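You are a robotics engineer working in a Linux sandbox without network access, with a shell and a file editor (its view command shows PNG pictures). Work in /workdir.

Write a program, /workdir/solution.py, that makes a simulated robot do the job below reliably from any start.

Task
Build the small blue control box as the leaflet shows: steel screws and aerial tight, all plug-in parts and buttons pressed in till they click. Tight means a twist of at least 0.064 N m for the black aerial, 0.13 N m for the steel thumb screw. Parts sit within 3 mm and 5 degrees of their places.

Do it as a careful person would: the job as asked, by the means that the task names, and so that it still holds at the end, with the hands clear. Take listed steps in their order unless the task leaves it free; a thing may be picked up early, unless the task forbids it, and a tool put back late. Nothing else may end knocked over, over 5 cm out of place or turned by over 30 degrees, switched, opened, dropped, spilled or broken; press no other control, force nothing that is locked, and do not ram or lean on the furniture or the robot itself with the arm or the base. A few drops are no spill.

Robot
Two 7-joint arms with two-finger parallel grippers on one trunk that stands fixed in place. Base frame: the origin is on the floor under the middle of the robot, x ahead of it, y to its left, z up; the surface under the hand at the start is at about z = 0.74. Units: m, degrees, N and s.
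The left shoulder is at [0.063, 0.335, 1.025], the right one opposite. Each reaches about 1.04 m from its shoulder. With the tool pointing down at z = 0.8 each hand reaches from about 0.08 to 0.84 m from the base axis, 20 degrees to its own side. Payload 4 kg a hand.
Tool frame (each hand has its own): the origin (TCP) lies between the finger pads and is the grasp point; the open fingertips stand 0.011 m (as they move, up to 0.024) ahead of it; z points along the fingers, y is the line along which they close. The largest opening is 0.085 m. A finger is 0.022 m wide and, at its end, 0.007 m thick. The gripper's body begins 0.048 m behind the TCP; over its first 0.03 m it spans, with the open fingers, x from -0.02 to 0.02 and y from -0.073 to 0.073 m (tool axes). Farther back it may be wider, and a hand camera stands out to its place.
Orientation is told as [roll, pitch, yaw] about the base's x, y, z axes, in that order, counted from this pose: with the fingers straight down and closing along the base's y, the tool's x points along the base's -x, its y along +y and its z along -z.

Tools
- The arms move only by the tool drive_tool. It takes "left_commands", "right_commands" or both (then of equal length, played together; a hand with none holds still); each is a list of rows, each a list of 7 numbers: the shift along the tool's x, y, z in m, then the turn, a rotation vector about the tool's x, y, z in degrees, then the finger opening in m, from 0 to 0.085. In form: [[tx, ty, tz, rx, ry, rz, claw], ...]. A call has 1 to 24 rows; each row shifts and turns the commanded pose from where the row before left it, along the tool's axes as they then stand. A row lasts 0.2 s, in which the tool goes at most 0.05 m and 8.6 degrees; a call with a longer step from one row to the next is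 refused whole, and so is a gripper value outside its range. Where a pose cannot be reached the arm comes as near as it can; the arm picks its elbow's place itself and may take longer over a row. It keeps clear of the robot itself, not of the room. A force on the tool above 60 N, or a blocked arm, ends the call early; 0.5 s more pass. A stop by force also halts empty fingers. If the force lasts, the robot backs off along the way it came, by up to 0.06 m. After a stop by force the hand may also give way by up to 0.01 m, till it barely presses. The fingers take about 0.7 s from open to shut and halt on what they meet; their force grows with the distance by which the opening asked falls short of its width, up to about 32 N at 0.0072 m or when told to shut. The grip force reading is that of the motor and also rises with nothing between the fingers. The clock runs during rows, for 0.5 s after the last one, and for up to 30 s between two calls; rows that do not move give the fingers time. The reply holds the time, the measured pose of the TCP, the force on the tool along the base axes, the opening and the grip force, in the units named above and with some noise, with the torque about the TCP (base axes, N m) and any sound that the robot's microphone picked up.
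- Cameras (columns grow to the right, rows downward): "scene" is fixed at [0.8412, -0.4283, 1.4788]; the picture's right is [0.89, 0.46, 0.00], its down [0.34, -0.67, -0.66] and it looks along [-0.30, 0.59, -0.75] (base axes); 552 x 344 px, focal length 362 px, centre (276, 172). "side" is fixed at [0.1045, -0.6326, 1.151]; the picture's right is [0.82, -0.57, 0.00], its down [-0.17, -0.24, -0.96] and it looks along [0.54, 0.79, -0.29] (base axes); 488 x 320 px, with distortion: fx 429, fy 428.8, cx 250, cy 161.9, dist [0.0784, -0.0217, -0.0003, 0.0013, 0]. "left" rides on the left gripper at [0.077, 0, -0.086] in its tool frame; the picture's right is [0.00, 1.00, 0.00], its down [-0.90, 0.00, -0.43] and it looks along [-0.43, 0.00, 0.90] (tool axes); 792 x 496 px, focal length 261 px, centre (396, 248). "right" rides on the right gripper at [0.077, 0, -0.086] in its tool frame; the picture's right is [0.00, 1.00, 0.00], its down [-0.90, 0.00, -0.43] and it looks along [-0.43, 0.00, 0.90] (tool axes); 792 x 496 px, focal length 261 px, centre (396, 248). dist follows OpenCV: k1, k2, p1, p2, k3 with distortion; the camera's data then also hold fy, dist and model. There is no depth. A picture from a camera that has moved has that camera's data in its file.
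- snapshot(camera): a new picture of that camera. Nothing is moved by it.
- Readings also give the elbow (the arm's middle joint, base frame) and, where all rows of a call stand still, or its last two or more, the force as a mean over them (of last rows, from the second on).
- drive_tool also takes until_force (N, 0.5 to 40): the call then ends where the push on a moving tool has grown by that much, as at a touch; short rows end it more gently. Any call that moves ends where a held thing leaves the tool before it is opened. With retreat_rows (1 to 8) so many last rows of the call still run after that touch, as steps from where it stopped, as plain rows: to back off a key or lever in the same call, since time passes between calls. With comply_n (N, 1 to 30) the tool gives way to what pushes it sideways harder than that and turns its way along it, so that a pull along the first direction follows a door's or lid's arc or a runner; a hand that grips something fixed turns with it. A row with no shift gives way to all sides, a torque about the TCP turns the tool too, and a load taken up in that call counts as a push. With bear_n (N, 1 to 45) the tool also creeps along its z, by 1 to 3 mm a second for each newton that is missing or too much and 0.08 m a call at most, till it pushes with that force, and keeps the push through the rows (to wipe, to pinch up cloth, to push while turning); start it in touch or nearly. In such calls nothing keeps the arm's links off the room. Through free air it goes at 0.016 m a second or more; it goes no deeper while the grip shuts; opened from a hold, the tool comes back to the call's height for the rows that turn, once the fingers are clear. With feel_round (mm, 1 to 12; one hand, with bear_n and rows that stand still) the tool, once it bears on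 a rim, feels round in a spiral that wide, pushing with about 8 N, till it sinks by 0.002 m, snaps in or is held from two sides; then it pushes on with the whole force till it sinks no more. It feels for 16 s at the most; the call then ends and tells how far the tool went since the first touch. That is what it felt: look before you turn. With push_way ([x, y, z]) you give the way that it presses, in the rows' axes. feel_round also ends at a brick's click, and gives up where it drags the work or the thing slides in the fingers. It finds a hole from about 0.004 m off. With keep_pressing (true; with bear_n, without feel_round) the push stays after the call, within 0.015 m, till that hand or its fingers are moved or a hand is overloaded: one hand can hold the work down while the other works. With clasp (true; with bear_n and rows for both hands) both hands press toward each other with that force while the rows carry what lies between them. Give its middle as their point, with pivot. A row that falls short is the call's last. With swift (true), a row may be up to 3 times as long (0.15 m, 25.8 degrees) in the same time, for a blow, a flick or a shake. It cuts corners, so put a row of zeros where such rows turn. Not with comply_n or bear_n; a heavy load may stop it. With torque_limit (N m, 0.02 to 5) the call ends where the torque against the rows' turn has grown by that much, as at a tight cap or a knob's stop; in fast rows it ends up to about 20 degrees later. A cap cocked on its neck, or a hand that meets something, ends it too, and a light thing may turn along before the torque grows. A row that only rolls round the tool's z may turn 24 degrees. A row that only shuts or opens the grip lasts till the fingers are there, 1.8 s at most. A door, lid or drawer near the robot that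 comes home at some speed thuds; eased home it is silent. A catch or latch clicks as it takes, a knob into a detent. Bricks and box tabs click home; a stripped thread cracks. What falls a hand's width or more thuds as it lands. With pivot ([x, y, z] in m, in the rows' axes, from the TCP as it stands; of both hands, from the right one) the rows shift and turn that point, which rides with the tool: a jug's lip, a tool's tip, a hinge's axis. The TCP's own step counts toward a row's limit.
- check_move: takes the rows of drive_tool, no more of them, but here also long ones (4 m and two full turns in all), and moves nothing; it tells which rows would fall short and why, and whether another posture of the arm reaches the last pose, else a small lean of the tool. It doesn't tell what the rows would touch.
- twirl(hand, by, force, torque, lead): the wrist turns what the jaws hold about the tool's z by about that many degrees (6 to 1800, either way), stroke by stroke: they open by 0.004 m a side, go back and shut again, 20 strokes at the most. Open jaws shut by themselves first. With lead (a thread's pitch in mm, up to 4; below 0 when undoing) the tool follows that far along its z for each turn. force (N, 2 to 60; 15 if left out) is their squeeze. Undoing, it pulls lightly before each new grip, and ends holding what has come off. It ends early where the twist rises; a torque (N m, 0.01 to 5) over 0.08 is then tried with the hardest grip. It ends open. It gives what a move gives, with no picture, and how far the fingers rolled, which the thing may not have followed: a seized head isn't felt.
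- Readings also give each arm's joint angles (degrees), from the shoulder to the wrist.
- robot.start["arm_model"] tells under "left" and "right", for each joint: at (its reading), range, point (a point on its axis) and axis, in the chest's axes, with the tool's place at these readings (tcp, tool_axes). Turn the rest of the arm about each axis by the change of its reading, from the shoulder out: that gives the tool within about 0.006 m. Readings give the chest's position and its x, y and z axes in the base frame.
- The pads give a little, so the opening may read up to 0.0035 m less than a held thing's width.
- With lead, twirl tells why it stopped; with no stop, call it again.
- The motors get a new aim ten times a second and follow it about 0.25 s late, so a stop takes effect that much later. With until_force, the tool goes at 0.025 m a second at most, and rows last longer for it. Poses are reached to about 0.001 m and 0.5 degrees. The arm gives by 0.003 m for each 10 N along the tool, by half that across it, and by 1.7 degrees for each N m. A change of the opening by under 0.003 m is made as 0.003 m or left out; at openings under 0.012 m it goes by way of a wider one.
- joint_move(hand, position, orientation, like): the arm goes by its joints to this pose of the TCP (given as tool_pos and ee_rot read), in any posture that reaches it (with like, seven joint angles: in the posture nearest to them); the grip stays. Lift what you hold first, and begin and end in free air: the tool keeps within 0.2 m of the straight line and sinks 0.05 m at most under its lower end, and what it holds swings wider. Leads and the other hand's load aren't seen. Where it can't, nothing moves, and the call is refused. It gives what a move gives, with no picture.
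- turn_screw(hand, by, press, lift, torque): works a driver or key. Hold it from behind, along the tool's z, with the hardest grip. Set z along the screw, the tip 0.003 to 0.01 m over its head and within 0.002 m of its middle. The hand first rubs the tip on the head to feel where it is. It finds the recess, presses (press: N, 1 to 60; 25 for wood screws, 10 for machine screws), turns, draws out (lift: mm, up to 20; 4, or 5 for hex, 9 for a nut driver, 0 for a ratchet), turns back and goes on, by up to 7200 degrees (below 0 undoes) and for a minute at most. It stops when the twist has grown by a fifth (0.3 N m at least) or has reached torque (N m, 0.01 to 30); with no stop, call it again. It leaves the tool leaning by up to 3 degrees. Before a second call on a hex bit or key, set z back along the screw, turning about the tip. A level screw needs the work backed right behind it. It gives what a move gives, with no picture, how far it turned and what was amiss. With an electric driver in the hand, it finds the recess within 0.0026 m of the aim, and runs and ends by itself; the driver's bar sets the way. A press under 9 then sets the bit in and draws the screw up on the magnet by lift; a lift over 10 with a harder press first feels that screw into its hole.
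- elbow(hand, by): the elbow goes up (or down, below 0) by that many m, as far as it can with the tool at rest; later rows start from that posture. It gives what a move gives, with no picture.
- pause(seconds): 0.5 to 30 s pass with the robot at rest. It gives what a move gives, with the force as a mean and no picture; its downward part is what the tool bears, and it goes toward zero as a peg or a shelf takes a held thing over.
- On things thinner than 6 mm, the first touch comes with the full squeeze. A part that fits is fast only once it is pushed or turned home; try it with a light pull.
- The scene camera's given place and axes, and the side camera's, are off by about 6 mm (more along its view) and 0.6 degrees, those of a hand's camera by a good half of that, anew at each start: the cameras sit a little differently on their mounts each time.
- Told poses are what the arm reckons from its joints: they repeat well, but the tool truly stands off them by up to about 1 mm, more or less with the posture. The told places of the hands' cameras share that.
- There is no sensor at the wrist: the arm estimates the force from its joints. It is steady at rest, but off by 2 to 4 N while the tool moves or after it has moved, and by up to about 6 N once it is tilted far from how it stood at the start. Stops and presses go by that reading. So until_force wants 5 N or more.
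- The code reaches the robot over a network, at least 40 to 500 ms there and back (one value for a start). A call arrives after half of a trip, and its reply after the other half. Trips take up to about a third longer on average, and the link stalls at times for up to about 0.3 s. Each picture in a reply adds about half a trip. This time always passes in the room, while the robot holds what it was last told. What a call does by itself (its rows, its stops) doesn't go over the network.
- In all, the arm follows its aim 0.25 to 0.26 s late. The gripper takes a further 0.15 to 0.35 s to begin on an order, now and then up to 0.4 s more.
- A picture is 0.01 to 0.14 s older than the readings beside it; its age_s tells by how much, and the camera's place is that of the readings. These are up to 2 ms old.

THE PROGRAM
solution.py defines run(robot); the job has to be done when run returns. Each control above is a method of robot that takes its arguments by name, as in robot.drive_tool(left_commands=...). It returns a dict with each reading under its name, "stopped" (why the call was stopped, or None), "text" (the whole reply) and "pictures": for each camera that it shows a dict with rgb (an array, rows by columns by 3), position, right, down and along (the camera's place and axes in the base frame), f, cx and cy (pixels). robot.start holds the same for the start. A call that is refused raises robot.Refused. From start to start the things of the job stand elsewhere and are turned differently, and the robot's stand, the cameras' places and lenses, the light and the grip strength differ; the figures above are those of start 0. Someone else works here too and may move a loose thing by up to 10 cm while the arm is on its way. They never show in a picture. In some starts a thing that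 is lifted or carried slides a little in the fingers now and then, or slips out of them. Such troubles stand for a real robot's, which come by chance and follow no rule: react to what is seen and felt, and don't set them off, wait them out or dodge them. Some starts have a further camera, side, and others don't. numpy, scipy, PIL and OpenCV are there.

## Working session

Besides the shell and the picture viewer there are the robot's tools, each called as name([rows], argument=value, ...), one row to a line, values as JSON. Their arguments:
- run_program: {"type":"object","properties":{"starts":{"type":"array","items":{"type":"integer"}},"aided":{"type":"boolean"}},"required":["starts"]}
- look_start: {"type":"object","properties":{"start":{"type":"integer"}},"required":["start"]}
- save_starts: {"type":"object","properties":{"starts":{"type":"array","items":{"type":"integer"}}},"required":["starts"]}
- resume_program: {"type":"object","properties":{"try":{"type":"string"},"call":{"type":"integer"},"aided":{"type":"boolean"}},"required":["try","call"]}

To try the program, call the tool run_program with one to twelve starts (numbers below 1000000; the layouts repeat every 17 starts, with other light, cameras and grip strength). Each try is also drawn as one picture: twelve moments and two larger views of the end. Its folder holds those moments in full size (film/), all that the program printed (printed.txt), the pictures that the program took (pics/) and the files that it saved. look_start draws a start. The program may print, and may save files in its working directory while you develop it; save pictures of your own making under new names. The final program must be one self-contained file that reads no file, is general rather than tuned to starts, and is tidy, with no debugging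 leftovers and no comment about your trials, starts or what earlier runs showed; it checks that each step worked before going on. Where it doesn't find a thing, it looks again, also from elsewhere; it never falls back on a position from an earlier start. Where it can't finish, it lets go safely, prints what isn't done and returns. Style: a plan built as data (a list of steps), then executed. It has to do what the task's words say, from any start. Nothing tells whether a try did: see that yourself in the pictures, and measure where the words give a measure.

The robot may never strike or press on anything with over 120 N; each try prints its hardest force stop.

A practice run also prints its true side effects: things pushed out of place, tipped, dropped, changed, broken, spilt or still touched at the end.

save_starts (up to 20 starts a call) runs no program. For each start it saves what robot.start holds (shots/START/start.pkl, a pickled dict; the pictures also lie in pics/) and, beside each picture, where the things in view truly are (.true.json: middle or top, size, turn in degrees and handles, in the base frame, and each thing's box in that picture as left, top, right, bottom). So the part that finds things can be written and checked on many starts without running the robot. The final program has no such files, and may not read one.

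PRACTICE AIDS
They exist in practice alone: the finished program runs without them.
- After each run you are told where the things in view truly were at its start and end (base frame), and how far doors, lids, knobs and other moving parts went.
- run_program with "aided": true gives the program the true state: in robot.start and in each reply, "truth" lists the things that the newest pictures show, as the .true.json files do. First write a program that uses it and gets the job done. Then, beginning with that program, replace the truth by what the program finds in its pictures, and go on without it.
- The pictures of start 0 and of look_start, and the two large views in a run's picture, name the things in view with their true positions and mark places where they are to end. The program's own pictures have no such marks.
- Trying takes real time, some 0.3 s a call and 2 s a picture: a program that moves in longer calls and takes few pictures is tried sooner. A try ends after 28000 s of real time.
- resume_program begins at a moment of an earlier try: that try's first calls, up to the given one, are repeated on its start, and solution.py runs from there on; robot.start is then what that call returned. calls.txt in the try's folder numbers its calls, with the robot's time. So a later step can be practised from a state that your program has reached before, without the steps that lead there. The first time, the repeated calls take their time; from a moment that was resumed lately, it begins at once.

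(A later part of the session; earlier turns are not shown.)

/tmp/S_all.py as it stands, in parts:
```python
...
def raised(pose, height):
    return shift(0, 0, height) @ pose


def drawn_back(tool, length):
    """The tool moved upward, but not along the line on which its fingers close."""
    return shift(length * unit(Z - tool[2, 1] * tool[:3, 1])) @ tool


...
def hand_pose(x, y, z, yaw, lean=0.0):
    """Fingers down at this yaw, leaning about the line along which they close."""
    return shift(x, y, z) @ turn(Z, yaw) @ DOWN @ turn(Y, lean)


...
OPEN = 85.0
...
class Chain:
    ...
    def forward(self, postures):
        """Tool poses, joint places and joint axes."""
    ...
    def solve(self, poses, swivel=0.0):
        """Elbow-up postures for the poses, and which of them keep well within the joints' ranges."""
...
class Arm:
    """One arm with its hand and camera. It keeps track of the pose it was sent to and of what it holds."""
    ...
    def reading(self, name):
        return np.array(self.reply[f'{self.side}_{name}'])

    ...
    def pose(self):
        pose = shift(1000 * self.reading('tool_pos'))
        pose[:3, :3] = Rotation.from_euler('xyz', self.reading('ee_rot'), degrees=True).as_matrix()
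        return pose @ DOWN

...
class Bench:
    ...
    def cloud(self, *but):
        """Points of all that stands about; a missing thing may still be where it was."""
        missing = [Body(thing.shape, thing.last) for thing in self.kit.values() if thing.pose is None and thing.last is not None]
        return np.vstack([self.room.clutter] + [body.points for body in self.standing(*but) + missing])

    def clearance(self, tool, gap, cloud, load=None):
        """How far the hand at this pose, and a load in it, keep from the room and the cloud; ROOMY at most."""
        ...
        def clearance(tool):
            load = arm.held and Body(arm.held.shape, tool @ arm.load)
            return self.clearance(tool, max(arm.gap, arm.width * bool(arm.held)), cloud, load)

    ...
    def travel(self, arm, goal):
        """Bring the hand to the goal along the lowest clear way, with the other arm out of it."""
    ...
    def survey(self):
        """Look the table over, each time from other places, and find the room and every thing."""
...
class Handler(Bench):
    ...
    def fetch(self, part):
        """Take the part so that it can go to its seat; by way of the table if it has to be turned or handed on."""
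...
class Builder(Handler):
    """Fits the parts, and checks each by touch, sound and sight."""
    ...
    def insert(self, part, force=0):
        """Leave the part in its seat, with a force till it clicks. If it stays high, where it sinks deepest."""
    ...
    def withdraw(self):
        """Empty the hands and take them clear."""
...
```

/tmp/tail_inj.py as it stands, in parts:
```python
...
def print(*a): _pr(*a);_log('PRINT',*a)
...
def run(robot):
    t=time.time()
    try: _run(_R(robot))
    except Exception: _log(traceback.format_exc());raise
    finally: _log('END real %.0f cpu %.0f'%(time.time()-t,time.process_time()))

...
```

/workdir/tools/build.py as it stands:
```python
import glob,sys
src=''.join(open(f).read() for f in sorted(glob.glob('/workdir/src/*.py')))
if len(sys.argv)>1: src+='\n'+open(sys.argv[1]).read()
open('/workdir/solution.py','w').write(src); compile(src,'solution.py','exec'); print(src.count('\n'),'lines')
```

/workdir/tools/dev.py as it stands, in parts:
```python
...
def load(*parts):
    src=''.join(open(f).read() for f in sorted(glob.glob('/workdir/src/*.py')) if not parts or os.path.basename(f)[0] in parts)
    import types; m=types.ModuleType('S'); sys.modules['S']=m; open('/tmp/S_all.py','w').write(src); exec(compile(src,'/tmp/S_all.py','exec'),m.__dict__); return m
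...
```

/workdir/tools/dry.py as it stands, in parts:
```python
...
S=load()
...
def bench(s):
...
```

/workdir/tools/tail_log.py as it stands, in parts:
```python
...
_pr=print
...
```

```bash
cd /workdir; cat > tools/lg.sh <<'EOF'
#!/bin/bash
# lg.sh run from to
sed -n "/STEP $2/,/STEP $3/p" /workdir/runs/$1/log.txt | grep -v -e '  measure .* err' -e '  load' -e until_force -e PRINT -e ' hunt ' -e '  gap ' -e 'let go' -e 'stock: missing \[\]' -e "stock: missing \['rest'\]" | sed -e "s/'//g" -e 's/TROUBLE in /!/' -e 's/^\[\([0-9]*\) [0-9]*\] */\1 /' | uniq -f1 | cut -c1-${4:-130}
EOF
chmod +x tools/lg.sh; tools/lg.sh 034_start17 relay card; tools/lg.sh 034_start17 first green | head -120
```

```text
65 STEP relay
65 take relay right w 22.0 lean 0 at (407 14 753) cost 4.2
69 !measure the relay is not where it was score 0.00
109 take relay right w 22.0 lean 0 at (453 -15 753) cost 4.5
120 INJECT relay u 0.65 at (522 1 830)
124 !insert the relay slipped out of the fingers score 0.86
178 near (557 10 753) 0.32 ((534 26 748), tilt 90, err(-0.1 1.4 0.0 -58.4) tilt 90)
178 take relay left w 22.0 lean 50 at (534 26 748) cost 45.2
186 !take the fingers did not close on the relay score 0.71
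227 stock: missing [relay]
240 near (533 26 748) 0.32 ((532 26 748), tilt 90, err(-0.1 1.0 0.0 -33.6) tilt 90)
240 take relay left w 26.0 lean 90 at (532 26 748) cost 16.7
250 put at (413 23 753) tilt 90
270 near (416 36 753) 0.51 ((416 36 748), tilt 90, err(0.4 1.2 0.0 -66.9) tilt 90)
270 take relay left w 22.0 lean 50 at (416 36 748) cost 25.5
280 REFUSED joint_move it found no way there; nothing moved
296 drive_tool {bear_n: 22} z 795.0 gap 22.0 F (-3.6 3.4 16.3) | heard: snap
296 tried (0.0 0.0) height -0.3 clicked True
298 STEP card
374 STEP first screw
374 take first screw left w 18 lean 0 at (521 331 752) cost 3.3
387 INJECT first screw u 0.65 at (596 126 851)
391 !insert the first screw slipped out of the fingers score 0.50
432 stock: missing [first screw]
445 near (608 93 753) 0.12 ((575 92 796), tilt 47, err(41.3 -79.1 54.6 0.0) tilt 63)
458 near (494 -478 747) 0.13 ((496 -485 755), tilt 137, err(-37.5 -656.1 9.0 0.0) tilt 63)
470 near (684 -346 745) 0.16 ((683 -375 754), tilt 124, err(149.2 -545.7 9.0 0.0) tilt 63)
482 near (610 -342 746) 0.17 ((611 -338 755), tilt 130, err(76.5 -509.5 9.0 0.0) tilt 63)
535 near (608 93 753) 0.12 ((576 92 796), tilt 47, err(41.6 -79.0 54.9 0.0) tilt 63)
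548 near (526 -424 773) 0.09 ((520 -415 764), tilt 137, err(-13.8 -586.4 17.5 0.0) tilt 63)
564 near (996 -198 747) 0.07 ((1000 -251 748), tilt 77, err(465.9 -422.2 9.0 0.0) tilt 63)
576 near (610 -341 748) 0.11 ((612 -355 755), tilt 142, err(78.1 -526.3 9.0 0.0) tilt 63)
616 stock: missing [first screw]
629 near (608 93 753) 0.13 ((568 94 793), tilt 48, err(33.8 -76.8 51.5 0.0) tilt 63)
642 near (610 -353 741) 0.14 ((679 -367 755), tilt 132, err(145.4 -537.5 9.0 0.0) tilt 63)
654 near (497 -481 764) 0.15 ((494 -485 760), tilt 38, err(-40.2 -655.9 17.8 0.0) tilt 63)
666 near (682 -361 745) 0.16 ((684 -368 755), tilt 134, err(149.9 -538.5 9.0 0.0) tilt 63)
706 stock: missing [first screw]
719 near (608 93 753) 0.12 ((575 92 796), tilt 46, err(41.5 -79.0 54.3 0.0) tilt 63)
732 near (797 -17 755) 0.06 ((826 -7 837), tilt 90, err(292.3 -177.5 96.8 0.0) tilt 63)
744 near (682 -347 745) 0.15 ((680 -375 751), tilt 40, err(146.3 -546.4 9.0 0.0) tilt 63)
756 near (495 -478 746) 0.14 ((495 -489 757), tilt 50, err(-39.2 -659.6 15.6 0.0) tilt 63)
796 stock: missing [first screw]
809 near (608 93 753) 0.12 ((576 92 796), tilt 48, err(41.6 -79.2 55.0 0.0) tilt 63)
826 near (998 -201 745) 0.01 ((1009 -233 803), tilt 14, err(474.8 -403.9 59.5 0.0) tilt 63)
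826 !travel the right arm has no clear way score 0.37
840 near (798 -13 762) 0.01 ((608 93 753), tilt 0, err(73.7 -77.8 9.0 0.0) tilt 63)
852 near (610 -341 747) 0.11 ((612 -358 755), tilt 137, err(78.3 -528.5 9.0 0.0) tilt 63)
892 stock: missing [first screw]
905 near (608 93 753) 0.17 ((576 46 795), tilt 52, err(42.4 -125.5 54.0 0.0) tilt 63)
918 near (491 -493 747) 0.10 ((495 -494 776), tilt 46, err(-38.6 -665.1 35.0 0.0) tilt 63)
930 near (611 -340 750) 0.12 ((611 -351 755), tilt 142, err(77.4 -521.7 9.0 0.0) tilt 63)
942 near (683 -361 744) 0.14 ((681 -370 750), tilt 52, err(146.8 -540.5 9.0 0.0) tilt 63)
982 stock: missing [first screw]
995 near (608 93 753) 0.14 ((567 93 795), tilt 129, err(33.3 -77.9 49.1 0.0) tilt 63)
1008 near (494 -479 746) 0.11 ((494 -487 755), tilt 129, err(-39.8 -657.6 9.0 0.0) tilt 63)
1020 near (684 -346 744) 0.15 ((680 -376 751), tilt 37, err(146.2 -546.9 9.0 0.0) tilt 63)
1037 near (783 220 787) 0.03 ((821 260 810), tilt 152, err(188.2 -109.1 54.6 0.0) tilt 0)
1039 STEP second screw
1039 take second screw left w 18 lean 0 at (633 369 752) cost 5.2
1051 INJECT second screw u 0.72 at (582 214 851)
1052 drive_tool {} z 878.8 gap 22.7 F (2.1 1.1 -1.2) | heard: thud
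1055 !insert the second screw slipped out of the fingers score 0.73
1096 stock: missing [second screw, first screw]
1109 near (576 197 753) 0.39 ((599 175 753), tilt 180, err(-0.6 0.9 0.0 0.0) tilt 180)
1109 !insert no hand can bring the second screw to its seat score 0.37
1149 stock: missing [second screw, first screw]
1162 near (599 175 753) 0.43 ((599 175 753), tilt 180, err(-0.6 1.0 0.0 0.0) tilt 180)
1162 take second screw left w 18 lean 140 at (599 175 753) cost 26.1
1170 !take the fingers did not close on the second screw score 0.42
1211 stock: missing [second screw, first screw]
1224 near (598 176 753) 0.39 ((533 171 748), tilt 62, err(-1.2 0.5 9.0 0.0) tilt 63)
1224 take second screw left w 18 lean 50 at (533 171 748) cost 25.8
1234 REFUSED joint_move it found no way there; nothing moved
1257 !travel the left arm has no clear way score 0.49
1267 tried (0.0 0.0) height 12.1 clicked False
1273 tried (0.0 0.0) height 12.3 clicked False
1279 tried (1.3 0.0) height 12.4 clicked False
1285 tried (-1.3 0.0) height 7.4 clicked False
1291 tried (0.7 1.1) height 8.0 clicked False
1296 tried (-0.7 -1.1) height -0.9 clicked False
1301 thread left at err(2.4 0.1 -0.5 0.0) tilt 0
1301 STEP tile
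1301 take tile left w 26.0 lean 10 at (737 83 748) cost 8.2
1313 INJECT tile u 0.82 at (654 41 856)
1317 !insert the tile slipped out of the fingers score 0.87
1358 stock: missing [tile]
1371 near (634 31 748) 0.33 ((691 37 753), tilt 90, err(-1.2 0.5 0.0 -1.3) tilt 90)
1371 take tile left w 15.0 lean 90 at (691 37 753) cost 12.3
1381 put at (446 68 758) tilt 90
1403 near (440 72 758) 0.48 ((440 72 753), tilt 90, err(0.1 1.1 0.0 -0.1) tilt 90)
1403 take tile right w 26.0 lean 50 at (440 72 753) cost 19.9
1404 REFUSED joint_move it found no way there; nothing moved
1448 !travel the right arm has no clear way score 0.39
1488 stock: missing [tile, first screw]
1501 near (440 72 753) 0.47 ((440 72 753), tilt 90, err(0.1 0.9 0.0 0.2) tilt 90)
1501 take tile right w 26.0 lean 50 at (440 72 753) cost 23.8
1502 REFUSED joint_move it found no way there; nothing moved
1546 !travel the right arm has no clear way score 0.31
1586 stock: missing [tile, first screw]
1599 near (440 72 753) 0.47 ((440 72 753), tilt 90, err(0.1 0.8 0.0 -0.2) tilt 90)
1599 take tile right w 26.0 lean 50 at (440 72 753) cost 27.1
1600 REFUSED joint_move it found no way there; nothing moved
1644 !travel the right arm has no clear way score 0.40
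1684 stock: missing [tile, first screw]
1697 near (440 72 753) 0.47 ((440 72 753), tilt 90, err(0.2 1.0 0.0 -0.0) tilt 90)
1697 take tile right w 26.0 lean 50 at (440 72 753) cost 26.7
1698 REFUSED joint_move it found no way there; nothing moved
1742 !travel the right arm has no clear way score 0.37
1782 stock: missing [tile, first screw]
1795 near (440 72 753) 0.48 ((440 72 753), tilt 90, err(0.1 1.0 0.0 -0.1) tilt 90)
1795 take tile right w 26.0 lean 40 at (440 72 753) cost 27.5
1796 REFUSED joint_move it found no way there; nothing moved
1823 !travel the right arm has no clear way score 0.30
1863 stock: missing [tile, first screw]
1876 near (440 72 753) 0.48 ((440 72 753), tilt 90, err(0.2 0.8 0.0 0.1) tilt 90)
1876 take tile right w 26.0 lean 40 at (440 72 753) cost 27.1
1877 REFUSED joint_move it found no way there; nothing moved
1904 !travel the right arm has no clear way score 0.42
1944 stock: missing [tile, first screw]
1957 near (440 72 753) 0.48 ((440 72 753), tilt 90, err(0.1 1.0 0.0 0.3) tilt 90)
1957 take tile right w 26.0 lean 50 at (440 72 753) cost 23.8
1958 REFUSED joint_move it found no way there; nothing moved
2002 !travel the right arm has no clear way score 0.34
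2004 STEP green button
```

```bash
cd /workdir; tools/lg.sh 034_start17 green XXX | grep -v -e 'stock:' ; echo ======; tools/lg.sh 034_start19 box aerial | grep -v -e 'stock:' | head -130
```

```text
2004 STEP green button
2004 take green button right w 22 lean 0 at (515 -65 748) cost 3.8
2025 drive_tool {bear_n: 16} z 819.4 gap 22.0 F (-5.9 -4.1 15.0) | heard: snap
2025 tried (0.0 0.0) height -0.4 clicked True
2027 STEP white button
2027 take white button right w 22 lean 0 at (694 -22 748) cost 4.6
2039 INJECT white button u 0.47 at (654 0 860)
2043 !insert the white button slipped out of the fingers score 0.89
2097 near (622 18 748) 0.60 ((644 8 795), tilt 0, err(-0.7 0.8 -0.3 0.0) tilt 0)
2097 take white button left w 22 lean 0 at (644 8 795) cost 6.1
2117 drive_tool {bear_n: 16} z 819.4 gap 22.0 F (-4.5 4.4 16.1) | heard: snap
2117 tried (0.0 0.0) height -2.1 clicked True
2119 STEP black button
2119 take black button left w 22 lean 0 at (458 173 748) cost 3.7
2131 INJECT black button u 0.76 at (532 62 859)
2135 !insert the black button slipped out of the fingers score 0.72
2189 near (552 31 748) 0.47 ((519 59 752), tilt 96, err(0.5 1.2 4.0 0.0) tilt 87)
2189 take black button right w 22 lean 40 at (519 59 752) cost 38.1
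2212 drive_tool {bear_n: 16} z 822.9 gap 21.7 F (-0.8 0.4 14.2) | 
2212 tried (0.0 0.0) height 7.4 clicked False
2219 drive_tool {bear_n: 16} z 820.7 gap 21.7 F (0.0 -0.2 15.8) | 
2219 tried (0.0 0.0) height 5.2 clicked False
2226 drive_tool {bear_n: 16} z 820.8 gap 21.7 F (-2.0 -0.7 15.9) | 
2226 tried (1.3 0.0) height 5.3 clicked False
2233 drive_tool {bear_n: 16} z 820.4 gap 21.7 F (-3.4 -0.6 16.2) | 
2233 tried (-1.3 0.0) height 4.9 clicked False
2240 drive_tool {bear_n: 16} z 819.8 gap 21.7 F (-2.3 0.2 14.4) | 
2240 tried (0.7 1.1) height -6.6 clicked False
2242 push home
2246 !measure the black button is not where it was score 0.22
2300 near (571 7 800) 0.42 ((589 36 798), tilt 16, err(-0.1 1.0 1.1 0.0) tilt 17)
2300 take black button left w 22 lean 0 at (589 36 798) cost 12.1
2320 drive_tool {bear_n: 16} z 826.1 gap 22.0 F (-2.1 3.4 16.1) | heard: snap
2320 tried (0.0 0.0) height -1.8 clicked True
2322 STEP mushroom
2322 take mushroom left w 38 lean 0 at (494 17 752) cost 2.7
2343 drive_tool {bear_n: 16} z 838.8 gap 37.1 F (-3.9 4.1 15.4) | heard: snap
2343 tried (0.0 0.0) height 0.3 clicked True
2345 STEP aerial
2345 take aerial left w 15 lean 0 at (728 200 792) cost 3.9
2357 INJECT aerial u 0.25 at (721 192 889)
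2358 drive_tool {} z 883.0 gap 19.6 F (0.4 0.9 -1.7) | heard: thud
2361 !insert the aerial slipped out of the fingers score 0.72
2415 near (698 173 778) 0.84 ((704 123 746), tilt 93, err(-0.9 1.0 5.0 0.0) tilt 93)
2415 take aerial left w 15 lean 100 at (704 123 746) cost 7.6
2425 put at (490 12 752) tilt 90
2447 near (452 12 752) 0.89 ((452 12 747), tilt 92, err(-0.3 0.6 5.0 0.0) tilt 93)
2447 take aerial left w 15 lean 50 at (452 12 747) cost 19.0
2457 !travel the left arm has no clear way score 0.73
2458 set aside
2458 put at (476 60 740) tilt 0
2458 REFUSED joint_move it found no way there; nothing moved
2530 near (476 60 778) 0.87 ((476 61 778), tilt 0, err(-0.3 1.1 0.0 0.0) tilt 0)
2530 take aerial left w 15 lean 0 at (476 61 778) cost 3.8
2552 tried (0.0 0.0) height 3.2 clicked False
2557 thread left at err(-0.7 1.3 0.0 0.0) tilt 0
2561 END real 5207 cpu 1215
======
0 STEP box
40 STEP board
40 take board left w 20 lean 0 at (513 161 751) cost 3.7
52 INJECT board u 0.13 at (511 161 822)
56 !insert the board slipped out of the fingers score 0.74
110 near (544 158 750) 0.52 ((525 161 750), tilt 0, err(-0.7 -0.9 0.0 -0.3) tilt 0)
110 take board left w 20 lean 0 at (525 161 750) cost 3.9
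129 tried (0.0 0.0) height 0.4 clicked False
134 confirm 0.73 (0.3 -0.3 0.8) err(-1.0 0.1 0.0 0.4) tilt 0
134 STEP relay
134 take relay left w 22.0 lean 0 at (522 262 753) cost 5.3
145 INJECT relay u 0.57 at (587 197 830)
149 !insert the relay slipped out of the fingers score 0.76
203 near (607 177 753) 0.54 ((592 193 753), tilt 0, err(-0.5 -0.3 0.0 0.7) tilt 0)
203 take relay left w 16.0 lean 10 at (592 193 753) cost 7.6
224 drive_tool {bear_n: 22} z 800.5 gap 16.0 F (-9.2 1.7 20.5) | heard: snap
224 tried (0.0 0.0) height 0.1 clicked True
226 STEP card
226 take card left w 32 lean 0 at (733 379 760) cost 5.0
238 INJECT card u 0.36 at (722 317 830)
242 !insert the card slipped out of the fingers score 0.77
296 near (717 290 754) 0.42 ((723 312 768), tilt 0, err(0.2 -0.9 0.4 0.2) tilt 0)
296 take card left w 32 lean 0 at (723 312 768) cost 3.9
317 drive_tool {bear_n: 16} z 793.3 gap 32.0 F (-8.6 0.4 14.3) | heard: snap
317 tried (0.0 0.0) height 0.2 clicked True
319 STEP battery
319 take battery left w 50.0 lean 10 at (794 164 754) cost 10.0
341 drive_tool {bear_n: 20} z 781.8 gap 49.9 F (-7.8 -0.3 14.6) | heard: snap
341 tried (0.0 0.0) height 0.1 clicked True
343 STEP lid
343 take lid left w 38 lean 10 at (711 -27 756) cost 4.6
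355 INJECT lid u 0.85 at (625 188 853)
359 !insert the lid slipped out of the fingers score 0.78
413 near (614 216 756) 0.47 ((621 200 796), tilt 8, err(-0.4 -0.3 1.6 -0.4) tilt 7)
413 take lid left w 38 lean 0 at (621 200 796) cost 6.1
432 tried (0.0 0.0) height 0.3 clicked False
437 confirm 0.79 (0.3 -0.1 0.2) err(-0.6 -0.6 0.0 0.2) tilt 0
437 STEP first screw
437 take first screw left w 18 lean 0 at (582 470 752) cost 6.5
448 INJECT first screw u 0.89 at (693 152 851)
452 !insert the first screw slipped out of the fingers score 0.72
506 near (703 122 753) 0.28 ((666 72 754), tilt 166, err(0.1 -0.1 0.0 0.0) tilt 180)
519 near (663 -272 749) 0.15 ((661 -273 755), tilt 131, err(-5.2 -345.0 0.0 0.0) tilt 180)
538 near (991 401 751) 0.08 ((998 425 791), tilt 26, err(444.4 37.3 39.0 0.0) tilt 0)
551 near (733 -275 750) 0.16 ((736 -242 755), tilt 131, err(69.9 -314.4 0.0 0.0) tilt 180)
551 !insert no hand can bring the first screw to its seat score 0.34
604 near (666 72 754) 0.41 ((665 72 753), tilt 180, err(-0.7 -0.3 0.0 0.0) tilt 180)
604 !insert no hand can bring the first screw to its seat score 0.36
657 near (665 72 753) 0.42 ((665 72 753), tilt 180, err(-0.6 -0.3 0.0 0.0) tilt 180)
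657 !insert no hand can bring the first screw to its seat score 0.31
710 near (665 72 753) 0.42 ((665 72 753), tilt 180, err(-0.6 -0.4 0.0 0.0) tilt 180)
710 take first screw right w 18 lean 140 at (665 72 753) cost 56.7
721 put at (452 48 754) tilt 90
722 REFUSED joint_move it found no way there; nothing moved
750 near (452 60 754) 0.38 ((451 60 749), tilt 90, err(-0.1 0.5 4.0 0.0) tilt 90)
750 take first screw left w 18 lean 50 at (451 60 749) cost 38.3
760 REFUSED joint_move it found no way there; nothing moved
783 tried (0.0 0.0) height 4.4 clicked False
788 thread left at err(-0.1 0.2 -0.5 0.0) tilt 0
788 STEP second screw
788 take second screw left w 18 lean 0 at (554 387 752) cost 3.6
808 tried (0.0 0.0) height 4.5 clicked False
813 thread left at err(0.3 -0.5 -0.5 0.0) tilt 0
813 STEP tile
813 take tile left w 26.0 lean 0 at (608 -123 748) cost 8.1
834 drive_tool {bear_n: 18} z 819.5 gap 25.9 F (-7.3 -0.5 17.7) | 
834 tried (0.0 0.0) height 0.9 clicked False
841 drive_tool {bear_n: 18} z 818.9 gap 25.9 F (-6.1 0.0 17.4) | heard: snap
841 tried (0.0 0.0) height 0.3 clicked True
843 STEP green button
843 take green button left w 22 lean 0 at (555 -14 748) cost 3.9
855 INJECT green button u 0.43 at (587 61 859)
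856 drive_tool {} z 879.7 gap 27.5 F (-0.8 -3.6 1.0) | heard: thud
859 !insert the green button slipped out of the fingers score 0.74
914 near (594 78 748) 0.62 ((587 62 748), tilt 0, err(-0.0 -0.5 0.0 0.0) tilt 0)
914 take green button left w 22 lean 0 at (587 62 748) cost 4.9
934 drive_tool {bear_n: 16} z 819.2 gap 22.1 F (-6.1 -0.9 16.3) | heard: snap
934 tried (0.0 0.0) height -0.6 clicked True
936 STEP white button
936 take white button left w 22 lean 10 at (786 220 748) cost 5.0
948 INJECT white button u 0.54 at (729 194 860)
952 !insert the white button slipped out of the fingers score 0.79
1006 near (704 181 748) 0.58 ((720 187 796), tilt 0, err(-0.4 -0.2 0.3 0.0) tilt 0)
1006 take white button left w 22 lean 0 at (720 187 796) cost 6.9
1027 drive_tool {bear_n: 16} z 820.7 gap 22.1 F (-5.8 -0.2 14.9) | heard: snap
1027 tried (0.0 0.0) height 0.9 clicked True
1029 STEP black button
1029 take black button right w 22 lean 10 at (767 -166 748) cost 5.0
1041 INJECT black button u 0.59 at (702 -20 860)
1042 drive_tool {} z 884.3 gap 26.9 F (0.5 -0.9 1.9) | heard: thud
1045 !insert the black button slipped out of the fingers score 0.58
1099 near (694 -4 748) 0.57 ((701 -18 748), tilt 0, err(0.2 0.0 0.0 0.0) tilt 0)
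1099 take black button left w 22 lean 10 at (701 -18 748) cost 4.9
1120 drive_tool {bear_n: 16} z 819.5 gap 21.6 F (-8.1 -0.1 16.9) | heard: snap
1120 tried (0.0 0.0) height -0.5 clicked True
1122 STEP mushroom
1122 take mushroom left w 38 lean 0 at (475 -128 752) cost 2.7
1134 INJECT mushroom u 0.47 at (565 -5 874)
1135 drive_tool {} z 898.2 gap 43.2 F (-2.6 -2.8 0.6) | heard: thud
1138 !insert the mushroom slipped out of the fingers score 0.72
1192 near (582 19 752) 0.56 ((565 -69 756), tilt 180, err(-0.5 -0.9 4.5 0.0) tilt 180)
1192 take mushroom right w 38 lean 140 at (565 -69 756) cost 15.5
1203 put at (458 50 764) tilt 90
1225 near (452 60 764) 0.43 ((450 63 760), tilt 98, err(0.5 -1.9 10.0 0.0) tilt 99)
1225 take mushroom right w 38 lean 50 at (450 63 760) cost 16.7
1226 REFUSED joint_move it found no way there; nothing moved
1235 !travel the right arm has no clear way score 0.61
1289 near (450 63 760) 0.44 ((449 63 760), tilt 98, err(0.4 -1.9 10.0 0.0) tilt 99)
1289 take mushroom right w 38 lean 50 at (449 63 760) cost 23.1
1290 REFUSED joint_move it found no way there; nothing moved
1299 !travel the right arm has no clear way score 0.76
1352 near (449 63 760) 0.44 ((449 63 760), tilt 98, err(0.4 -2.0 10.0 0.0) tilt 99)
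1352 take mushroom right w 38 lean 50 at (449 63 760) cost 21.4
1353 REFUSED joint_move it found no way there; nothing moved
1371 !travel the right arm has no clear way score 0.75
1424 near (449 63 760) 0.44 ((450 63 760), tilt 98, err(0.6 -1.8 10.0 0.0) tilt 99)
1424 take mushroom right w 38 lean 40 at (450 63 760) cost 25.8
1425 REFUSED joint_move it found no way there; nothing moved
1443 !travel the right arm has no clear way score 0.76
1496 near (450 63 760) 0.44 ((449 63 760), tilt 98, err(0.5 -1.9 10.0 0.0) tilt 99)
1496 take mushroom right w 38 lean 50 at (449 63 760) cost 23.2
1497 REFUSED joint_move it found no way there; nothing moved
1506 !travel the right arm has no clear way score 0.76
1559 near (449 63 760) 0.45 ((450 63 760), tilt 98, err(0.6 -2.0 10.0 0.0) tilt 99)
1559 take mushroom right w 38 lean 50 at (450 63 760) cost 24.5
1560 REFUSED joint_move it found no way there; nothing moved
1578 !travel the right arm has no clear way score 0.76
1631 near (450 63 760) 0.44 ((450 63 760), tilt 98, err(0.6 -1.8 10.0 0.0) tilt 99)
1631 take mushroom right w 38 lean 50 at (450 63 760) cost 23.2
1632 REFUSED joint_move it found no way there; nothing moved
```

```bash
cd /workdir; tools/lg.sh 034_start23 box XXX | grep -v -e 'stock:' -e 'drive_tool' -e STEP | head -150; echo =====;  tools/lg.sh 034_start29 box XXX | grep -v -e 'stock:' -e 'drive_tool' -e STEP
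```

```text
40 take board left w 20 lean 0 at (464 357 751) cost 4.3
52 INJECT board u 0.54 at (432 205 822)
56 !insert the board slipped out of the fingers score 0.76
110 near (428 183 750) 0.53 ((429 195 750), tilt 0, err(-0.9 -0.0 0.0 -0.4) tilt 0)
110 take board right w 20 lean 0 at (429 195 750) cost 3.0
131 tried (0.0 0.0) height 0.2 clicked False
136 confirm 0.67 (0.2 -0.0 0.4) err(-0.3 -0.4 0.0 -0.3) tilt 0
136 take relay left w 22.0 lean 0 at (546 -43 753) cost 4.1
148 INJECT relay u 0.85 at (431 -2 830)
152 !insert the relay slipped out of the fingers score 0.82
206 near (410 6 753) 0.53 ((422 2 768), tilt 0, err(-0.8 -0.1 1.0 -0.5) tilt 0)
206 take relay right w 22.0 lean 10 at (422 2 768) cost 10.5
228 tried (0.0 0.0) height 1.2 clicked True
230 take card left w 32 lean 0 at (671 292 760) cost 4.4
242 INJECT card u 0.79 at (490 110 830)
246 !insert the card slipped out of the fingers score 0.81
301 near (475 95 754) 0.47 ((484 105 754), tilt 0, err(-0.1 -0.1 0.0 0.4) tilt 0)
301 take card left w 32 lean 0 at (484 105 754) cost 3.9
322 tried (0.0 0.0) height -0.4 clicked True
324 take battery left w 50.0 lean 0 at (589 65 754) cost 8.0
333 !take the fingers did not close on the battery score 0.89
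374 take battery left w 50.0 lean 10 at (493 56 754) cost 8.9
396 tried (0.0 0.0) height 0.4 clicked True
398 take lid right w 38 lean 0 at (598 -229 756) cost 5.1
410 INJECT lid u 0.27 at (532 -132 854)
414 !insert the lid slipped out of the fingers score 0.75
468 near (524 -117 756) 0.48 ((537 -128 761), tilt 7, err(0.4 -0.3 1.0 -0.3) tilt 7)
468 take lid left w 38 lean 0 at (537 -128 761) cost 5.5
489 tried (0.0 0.0) height 0.4 clicked False
494 confirm 0.81 (-0.2 0.1 0.3) err(-0.8 0.1 0.0 -0.0) tilt 0
494 take first screw left w 18 lean 0 at (511 155 752) cost 3.1
514 tried (0.0 0.0) height 4.9 clicked False
519 thread left at err(-2.1 1.1 -0.5 0.0) tilt 0
519 take second screw left w 18 lean 0 at (460 257 752) cost 2.9
530 INJECT second screw u 0.85 at (387 162 851)
534 !insert the second screw slipped out of the fingers score 0.63
588 near (377 148 753) 0.40 ((361 162 751), tilt 100, err(-0.1 -0.1 1.0 0.0) tilt 90)
588 take second screw right w 25.0 lean 90 at (361 162 751) cost 13.6
597 !take the fingers did not close on the second screw score 0.53
651 near (362 162 751) 0.42 ((360 162 755), tilt 162, err(-5.4 -4.2 1.0 0.0) tilt 90)
651 take second screw left w 18 lean 130 at (360 162 755) cost 14.3
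662 !take the second screw slipped out of the fingers score 0.47
716 near (360 163 755) 0.36 ((352 151 751), tilt 75, err(-1.6 -1.0 8.4 0.0) tilt 81)
716 take second screw right w 25.0 lean 90 at (352 151 751) cost 20.1
727 put at (536 60 754) tilt 90
749 near (524 60 754) 0.49 ((525 59 749), tilt 90, err(-1.9 0.2 3.0 0.0) tilt 90)
749 take second screw left w 18 lean 90 at (525 59 749) cost 4.8
759 put at (536 60 754) tilt 90
779 near (524 60 754) 0.48 ((524 60 749), tilt 90, err(-1.8 0.3 3.0 0.0) tilt 90)
779 take second screw left w 18 lean 90 at (524 60 749) cost 4.7
789 put at (536 60 754) tilt 90
809 near (524 60 754) 0.46 ((525 60 749), tilt 90, err(-1.1 0.3 3.0 0.0) tilt 90)
809 take second screw left w 18 lean 90 at (525 60 749) cost 4.8
819 put at (536 60 754) tilt 90
839 near (524 60 754) 0.48 ((525 61 749), tilt 90, err(-1.1 -0.4 3.0 0.0) tilt 90)
839 take second screw left w 18 lean 90 at (525 61 749) cost 4.8
849 put at (536 60 754) tilt 90
869 near (524 60 754) 0.45 ((524 60 749), tilt 90, err(-1.8 0.2 3.0 0.0) tilt 90)
869 !insert no hand can bring the second screw to its seat score 0.57
923 near (524 60 749) 0.46 ((524 60 749), tilt 90, err(-1.6 0.3 3.0 0.0) tilt 90)
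923 take second screw left w 18 lean 90 at (524 60 749) cost 4.6
933 put at (536 57 754) tilt 90
953 near (524 60 754) 0.42 ((525 61 749), tilt 90, err(-1.4 0.5 3.0 0.0) tilt 90)
953 take second screw left w 18 lean 90 at (525 61 749) cost 4.1
963 put at (536 57 754) tilt 90
983 near (524 60 754) 0.42 ((525 60 749), tilt 90, err(-1.4 0.4 3.0 0.0) tilt 90)
983 take second screw left w 18 lean 90 at (525 60 749) cost 4.1
993 put at (536 57 754) tilt 90
1013 near (524 60 754) 0.41 ((524 60 749), tilt 90, err(-1.5 -0.1 3.0 0.0) tilt 90)
1013 take second screw left w 18 lean 90 at (524 60 749) cost 4.1
1023 put at (536 57 754) tilt 90
1043 near (524 60 754) 0.42 ((525 60 749), tilt 90, err(-1.2 0.6 3.0 0.0) tilt 90)
1043 take second screw left w 18 lean 90 at (525 60 749) cost 4.1
1053 put at (536 57 754) tilt 90
1073 near (524 60 754) 0.43 ((524 60 749), tilt 90, err(-1.7 0.0 3.0 0.0) tilt 90)
1073 !insert no hand can bring the second screw to its seat score 0.58
1126 near (524 60 749) 0.44 ((525 60 749), tilt 90, err(-1.4 -0.0 3.0 0.0) tilt 90)
1126 take second screw left w 18 lean 90 at (525 60 749) cost 5.4
1136 put at (536 57 754) tilt 90
1156 near (524 60 754) 0.43 ((524 60 749), tilt 90, err(-1.3 0.5 3.0 0.0) tilt 90)
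1156 take second screw left w 18 lean 90 at (524 60 749) cost 5.7
1166 put at (536 57 754) tilt 90
1186 near (524 60 754) 0.44 ((524 60 749), tilt 90, err(-1.7 0.2 3.0 0.0) tilt 90)
1186 take second screw left w 18 lean 90 at (524 60 749) cost 5.7
1196 put at (536 57 754) tilt 90
1216 near (524 60 754) 0.43 ((524 60 749), tilt 90, err(-1.6 -0.0 3.0 0.0) tilt 90)
1216 take second screw left w 18 lean 90 at (524 60 749) cost 5.4
1226 put at (536 57 754) tilt 90
1246 near (524 60 754) 0.44 ((524 60 749), tilt 90, err(-1.6 0.3 3.0 0.0) tilt 90)
1246 take second screw left w 18 lean 90 at (524 60 749) cost 5.4
1256 put at (536 57 754) tilt 90
1276 near (524 60 754) 0.42 ((525 60 749), tilt 90, err(-1.4 -0.3 3.0 0.0) tilt 90)
1276 !insert no hand can bring the second screw to its seat score 0.52
1329 near (525 60 749) 0.43 ((525 60 749), tilt 90, err(-1.1 -0.2 3.0 0.0) tilt 90)
1329 take second screw left w 18 lean 90 at (525 60 749) cost 5.4
1339 put at (535 54 754) tilt 90
1359 near (524 60 754) 0.41 ((525 60 749), tilt 90, err(-1.3 0.8 3.0 0.0) tilt 90)
1359 take second screw left w 18 lean 90 at (525 60 749) cost 4.8
1369 put at (535 54 754) tilt 90
1389 near (524 60 754) 0.44 ((525 60 749), tilt 90, err(-1.2 1.0 3.0 0.0) tilt 90)
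1389 take second screw left w 18 lean 90 at (525 60 749) cost 4.8
1399 put at (535 54 754) tilt 90
1419 near (524 60 754) 0.42 ((525 60 749), tilt 90, err(-1.3 0.1 3.0 0.0) tilt 90)
1419 take second screw left w 18 lean 90 at (525 60 749) cost 4.8
1429 put at (535 54 754) tilt 90
1449 near (524 60 754) 0.45 ((524 60 749), tilt 90, err(-1.6 -0.0 3.0 0.0) tilt 90)
1449 take second screw left w 18 lean 90 at (524 60 749) cost 4.8
1459 put at (535 54 754) tilt 90
1479 near (524 60 754) 0.42 ((524 60 749), tilt 90, err(-1.6 0.6 3.0 0.0) tilt 90)
1479 !insert no hand can bring the second screw to its seat score 0.57
1532 near (524 60 749) 0.44 ((524 60 749), tilt 90, err(-1.8 0.7 3.0 0.0) tilt 90)
1532 take second screw left w 18 lean 90 at (524 60 749) cost 3.9
1542 put at (536 57 754) tilt 90
1562 near (524 60 754) 0.43 ((525 60 749), tilt 90, err(-1.3 0.1 3.0 0.0) tilt 90)
1562 take second screw left w 18 lean 90 at (525 60 749) cost 3.9
1572 put at (536 57 754) tilt 90
1592 near (524 60 754) 0.43 ((525 60 749), tilt 90, err(-1.4 -0.2 3.0 0.0) tilt 90)
1592 take second screw left w 18 lean 90 at (525 60 749) cost 3.9
1602 put at (536 57 754) tilt 90
1622 near (524 60 754) 0.43 ((524 60 749), tilt 90, err(-1.0 0.5 3.0 0.0) tilt 90)
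1622 take second screw left w 18 lean 90 at (524 60 749) cost 3.9
1632 put at (536 57 754) tilt 90
1652 near (524 60 754) 0.42 ((525 60 749), tilt 90, err(-1.4 0.1 3.0 0.0) tilt 90)
1652 take second screw left w 18 lean 90 at (525 60 749) cost 3.9
1662 put at (536 57 754) tilt 90
1682 near (524 60 754) 0.45 ((526 60 749), tilt 90, err(-1.4 0.4 3.0 0.0) tilt 90)
1682 !insert no hand can bring the second screw to its seat score 0.58
1684 take tile left w 26.0 lean 0 at (599 240 748) cost 7.2
1705 tried (0.0 0.0) height -0.0 clicked True
1707 take green button right w 22 lean 0 at (379 -197 748) cost 3.5
1719 INJECT green button u 0.69 at (377 -22 860)
1723 !insert the green button slipped out of the fingers score 0.66
1778 near (377 17 748) 0.01 ((377 17 748), tilt 0, err(-37.3 147.9 0.0 0.0) tilt 180)
1791 near (413 -130 748) 0.62 ((414 -131 748), tilt 180, err(0.0 0.4 0.0 0.0) tilt 180)
1791 take green button right w 22 lean 140 at (414 -131 748) cost 17.5
1801 put at (529 55 756) tilt 90
1824 near (524 60 756) 0.60 ((541 39 748), tilt 0, err(-0.8 -0.4 0.0 0.0) tilt 0)
1824 take green button left w 22 lean 0 at (541 39 748) cost 4.5
1845 tried (0.0 0.0) height 0.1 clicked True
1847 take white button right w 22 lean 0 at (439 -105 748) cost 3.5
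1860 INJECT white button u 0.90 at (389 11 860)
1864 !insert the white button slipped out of the fingers score 0.83
1919 near (379 34 748) 0.61 ((395 40 801), tilt 97, err(-0.7 0.4 2.2 0.0) tilt 97)
1919 take white button left w 15 lean 90 at (395 40 801) cost 16.9
1929 put at (520 54 756) tilt 90
1949 near (524 60 756) 0.29 ((525 57 753), tilt 135, err(-58.0 81.7 4.0 0.0) tilt 87)
1949 take white button left w 22 lean 120 at (525 57 753) cost 13.0
1957 !take the fingers did not close on the white button score 0.47
2011 near (523 50 753) 0.09 ((564 -6 784), tilt 46, err(-19.2 19.1 34.6 0.0) tilt 87)
2024 near (582 -25 752) 0.64 ((584 -25 751), tilt 87, err(0.9 -0.0 4.0 0.0) tilt 87)
=====
40 take board left w 16 lean 0 at (545 349 762) cost 7.6
52 INJECT board u 0.90 at (606 140 822)
56 !insert the board slipped out of the fingers score 0.71
110 near (615 113 750) 0.51 ((617 110 774), tilt 33, err(-0.6 0.4 0.6 0.3) tilt 33)
110 take board left w 16 lean 0 at (617 110 774) cost 8.8
132 tried (0.0 0.0) height -0.0 clicked False
137 confirm 0.77 (-0.1 -0.0 0.4) err(0.3 0.6 0.0 0.3) tilt 0
137 take relay left w 22.0 lean 0 at (432 380 753) cost 4.2
148 INJECT relay u 0.10 at (438 369 830)
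152 !insert the relay slipped out of the fingers score 0.65
206 near (456 339 753) 0.56 ((447 354 753), tilt 0, err(0.4 0.4 0.0 -0.1) tilt 0)
206 take relay left w 22.0 lean 0 at (447 354 753) cost 3.5
227 tried (0.0 0.0) height 0.3 clicked True
229 take card left w 32 lean 0 at (756 293 760) cost 5.7
251 tried (0.0 0.0) height 0.2 clicked True
253 take battery left w 50.0 lean 0 at (691 351 754) cost 7.6
265 INJECT battery u 0.16 at (691 326 820)
269 !insert the battery slipped out of the fingers score 0.87
323 near (690 298 754) 0.57 ((691 322 754), tilt 0, err(0.1 0.3 0.0 -0.3) tilt 0)
323 take battery left w 50.0 lean 0 at (691 322 754) cost 7.9
344 tried (0.0 0.0) height 0.1 clicked True
346 take lid right w 38 lean 0 at (711 -64 756) cost 4.3
358 INJECT lid u 0.51 at (636 -15 854)
362 !insert the lid slipped out of the fingers score 0.70
416 near (610 2 756) 0.41 ((629 -12 775), tilt 24, err(0.1 0.1 2.0 0.3) tilt 24)
416 take lid right w 38 lean 0 at (629 -12 775) cost 11.2
441 tried (0.0 0.0) height -0.2 clicked False
446 confirm 0.70 (-0.2 -0.1 1.2) err(0.7 0.6 0.0 0.4) tilt 0
446 take first screw left w 18 lean 0 at (745 482 752) cost 9.0
458 INJECT first screw u 0.75 at (614 182 851)
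462 !insert the first screw slipped out of the fingers score 0.60
516 near (603 157 753) 0.32 ((618 180 749), tilt 90, err(0.5 0.9 4.0 0.0) tilt 90)
516 take first screw left w 18 lean 50 at (618 180 749) cost 35.1
538 tried (0.0 0.0) height 4.2 clicked False
543 thread left at err(-0.3 0.2 -0.5 0.0) tilt 0
543 take second screw left w 18 lean 0 at (633 428 752) cost 3.6
554 INJECT second screw u 0.10 at (635 415 850)
558 !insert the second screw slipped out of the fingers score 0.70
612 near (644 381 753) 0.36 ((639 405 753), tilt 0, err(0.2 -0.2 0.0 0.0) tilt 0)
612 take second screw left w 18 lean 0 at (639 405 753) cost 3.6
632 tried (0.0 0.0) height 4.9 clicked False
637 thread left at err(-0.7 0.7 -0.5 0.0) tilt 0
637 take tile left w 26.0 lean 0 at (529 -66 748) cost 5.4
648 INJECT tile u 0.70 at (568 18 856)
652 !insert the tile slipped out of the fingers score 0.88
706 near (576 35 748) 0.57 ((570 28 748), tilt 0, err(0.4 -0.1 0.0 0.6) tilt 0)
706 take tile right w 26.0 lean 10 at (570 28 748) cost 7.1
717 put at (452 60 740) tilt 0
739 near (452 60 748) 0.66 ((451 60 748), tilt 0, err(-0.6 0.5 0.0 0.7) tilt 0)
739 take tile left w 26.0 lean 0 at (451 60 748) cost 5.5
759 tried (0.0 0.0) height 0.7 clicked False
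766 tried (0.0 0.0) height 0.5 clicked False
773 tried (1.3 0.0) height -0.2 clicked True
775 take green button left w 22 lean 0 at (500 10 748) cost 4.2
791 INJECT green button u 0.76 at (616 76 859)
795 !insert the green button slipped out of the fingers score 0.72
850 near (636 88 748) 0.57 ((654 110 798), tilt 167, err(-0.0 0.1 0.3 0.0) tilt 167)
850 take green button right w 22 lean 130 at (654 110 798) cost 28.4
861 put at (447 55 756) tilt 90
883 near (452 60 756) 0.56 ((451 61 751), tilt 90, err(-0.2 0.6 2.0 0.0) tilt 90)
883 take green button left w 22 lean 50 at (451 61 751) cost 21.0
905 tried (0.0 0.0) height 0.0 clicked True
907 take white button right w 22 lean 10 at (719 -166 748) cost 4.9
920 INJECT white button u 0.77 at (657 35 860)
924 !insert the white button slipped out of the fingers score 0.77
979 near (652 51 748) 0.54 ((655 45 796), tilt 0, err(-0.0 -0.2 0.4 0.0) tilt 0)
979 take white button left w 22 lean 0 at (655 45 796) cost 6.4
1000 tried (0.0 0.0) height -0.0 clicked True
1002 take black button left w 22 lean 0 at (571 -114 748) cost 4.0
1023 tried (0.0 0.0) height -1.2 clicked True
1025 take mushroom left w 38 lean 0 at (582 203 752) cost 3.5
1037 INJECT mushroom u 0.31 at (592 180 874)
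1041 !insert the mushroom slipped out of the fingers score 0.76
1095 near (607 145 752) -0.01 ((599 143 758), tilt 80, err(-25.1 -140.0 13.0 0.0) tilt 61)
1107 near (625 283 755) 0.41 ((626 283 755), tilt 62, err(1.8 -0.2 13.0 0.0) tilt 61)
1107 take mushroom left w 38 lean 50 at (626 283 755) cost 14.7
1130 tried (0.0 0.0) height 0.7 clicked True
1132 take aerial left w 15 lean 10 at (787 205 792) cost 5.0
1146 INJECT aerial u 0.39 at (759 158 888)
1150 !insert the aerial slipped out of the fingers score 0.71
1204 near (749 143 778) 0.90 ((757 153 778), tilt 0, err(-0.3 0.3 0.0 0.0) tilt 0)
1204 take aerial left w 15 lean 10 at (757 153 778) cost 5.3
1224 tried (0.0 0.0) height 3.1 clicked False
1229 thread left at err(-0.6 0.2 0.0 0.0) tilt 0
1233 END real 2268 cpu 413
```

```bash
cd /workdir; grep -B1 -A0 -h REFUSED runs/034_start*/log.txt | grep -v '^--' | cut -c1-120 | head -5; ls runs/034_start17 | grep -E '^v1(39|40|41)'; ls runs/034_start19 | grep -E '^v12[2-4]'; cat > /tmp/r1.py <<'EOF'
import sys; sys.path.insert(0,'/workdir/tools')
from dry import *
def go(run,bn,vn,name):
    s=int(run.split('start')[1]);b=bench(s)
    rd,poses=pickle.load(open(f'/workdir/runs/{run}/bench{bn}.pkl','rb'));b.room.__dict__=rd
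    d=pickle.load(open(sorted(glob.glob(f'/workdir/runs/{run}/v{int(vn):03d}_*'))[0],'rb'))
    for n,(T,ft) in d['kit'].items(): b.kit[n].pose=T;b.kit[n].fitted=ft
    p=b.kit[name];b.room.clutter=b.room.clutter[np.linalg.norm(b.room.clutter-p.middle,axis=1)>30]
    b.fetch(p);m=b.move;T=S.drawn_back(p.pose@m.grasp,m.hover);q,ok=m.arm.chain.solve([T]);_,J,_=m.arm.chain.forward(q)
    print(b.log,T[:3,3].round(),'z',T[:3,2].round(2),'x',T[:3,0].round(2),q.round(),J[0,[3,5]].round());print(m.arm.chain.limits.T)
go(*sys.argv[1:])
EOF
f=$(ls runs/034_start17 | grep -E '^v14[5-8].*survey' | head -1); echo $f; n=${f#*survey}; python3 /tmp/r1.py 034_start17 ${n%.pkl} ${f:1:4} tile
f=$(ls runs/034_start19 | grep -E '^v12[3-6].*survey' | head -1); echo $f; n=${f#*survey}; python3 /tmp/r1.py 034_start19 ${n%.pkl} ${f:1:4} mushroom
```

```text
[280 537]   gap 22.0 force 22
[280 537] REFUSED joint_move it found no way there; nothing moved
[281 539] REFUSED joint_move it found no way there; nothing moved
[282 540] REFUSED joint_move it found no way there; nothing moved
[283 542] REFUSED joint_move it found no way there; nothing moved
v1394_ring.pkl
v1397_ring.pkl
v139_survey3.pkl
v1400_ring.pkl
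v1403_ring.pkl
v1222_ring.pkl
v1225_ring.pkl
v123_box.pkl
v1241_survey14.pkl
v1244_survey14.pkl
v1247_survey14.pkl
v1454_survey16.pkl
['tile:r1/40>50c20', 'put[452.  60.]t0', 'tile:r0c8'] [452.  60. 831.] z [ 0.  0. -1.] x [0.71 0.71 0.  ] [[45. 45.  0. 81. -0. 54.  0.]] [[ 275. -125. 1323.]
 [ 452.   60. 1140.]]
[[-175. -126. -175.    2. -175. -117. -175.]
 [ 175.  126.  175.  145.  175.  117.  175.]]
v1241_survey14.pkl
['mush:r0/48>50c17'] [439.  80. 830.] z [ 0.37 -0.64 -0.67] x [-0.34  0.58 -0.74] [[66. 67.  0. 51. 37. 94. 45.]] [[ 220.   24. 1187.]
 [ 324.  280. 1037.]]
[[-175. -126. -175.    2. -175. -117. -175.]
 [ 175.  126.  175.  145.  175.  117.  175.]]
```

```bash
cd /workdir; cat > tools/exp_refuse.py <<'EOF'

_REC=[]
_swing=Arm.swing
def _sw(s,goal,posture):
    q0=s.reading('joint angles');o='right' if s.side=='left' else 'left';qo=_B.arms[o].reading('joint angles');t0=_G['t']
    try: _swing(s,goal,posture);ok=1
    except NoWay: ok=0;raise
    finally: _REC.append((s.side,q0,posture,qo,ok,s.reading('joint angles'),_G['t']-t0))
Arm.swing=_sw
def _run(robot):
    global _B
    _B=b=Builder(robot);b.survey();rng=np.random.default_rng(int(abs(robot.start['left_tool_pos'][0])*1e6));n=0;t0=time.time();fails=0
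    while n<130 and time.time()-t0<800:
        arm=b.arms['left' if n//13%2 else 'right']
        T=hand_pose(rng.uniform(360,720),rng.uniform(-200,300),rng.uniform(850,890),rng.uniform(0,360),rng.choice([-50,-40,40,50,0]))
        if arm.chain.solve([T,raised(T,20)])[1].all() and b.clearance(T,OPEN,b.cloud())>17:
            n+=1
            try: b.travel(arm,T)
            except Trouble as e: fails+=1;_REC.append((arm.side,'noway',T))
    pickle.dump(_REC,open('rec.pkl','wb'));_pr(n,fails);b.withdraw()
EOF
cat tools/tail_log.py tools/exp_refuse.py > /tmp/tail_x.py; python3 tools/build.py /tmp/tail_x.py
```

```text
1917 lines
```

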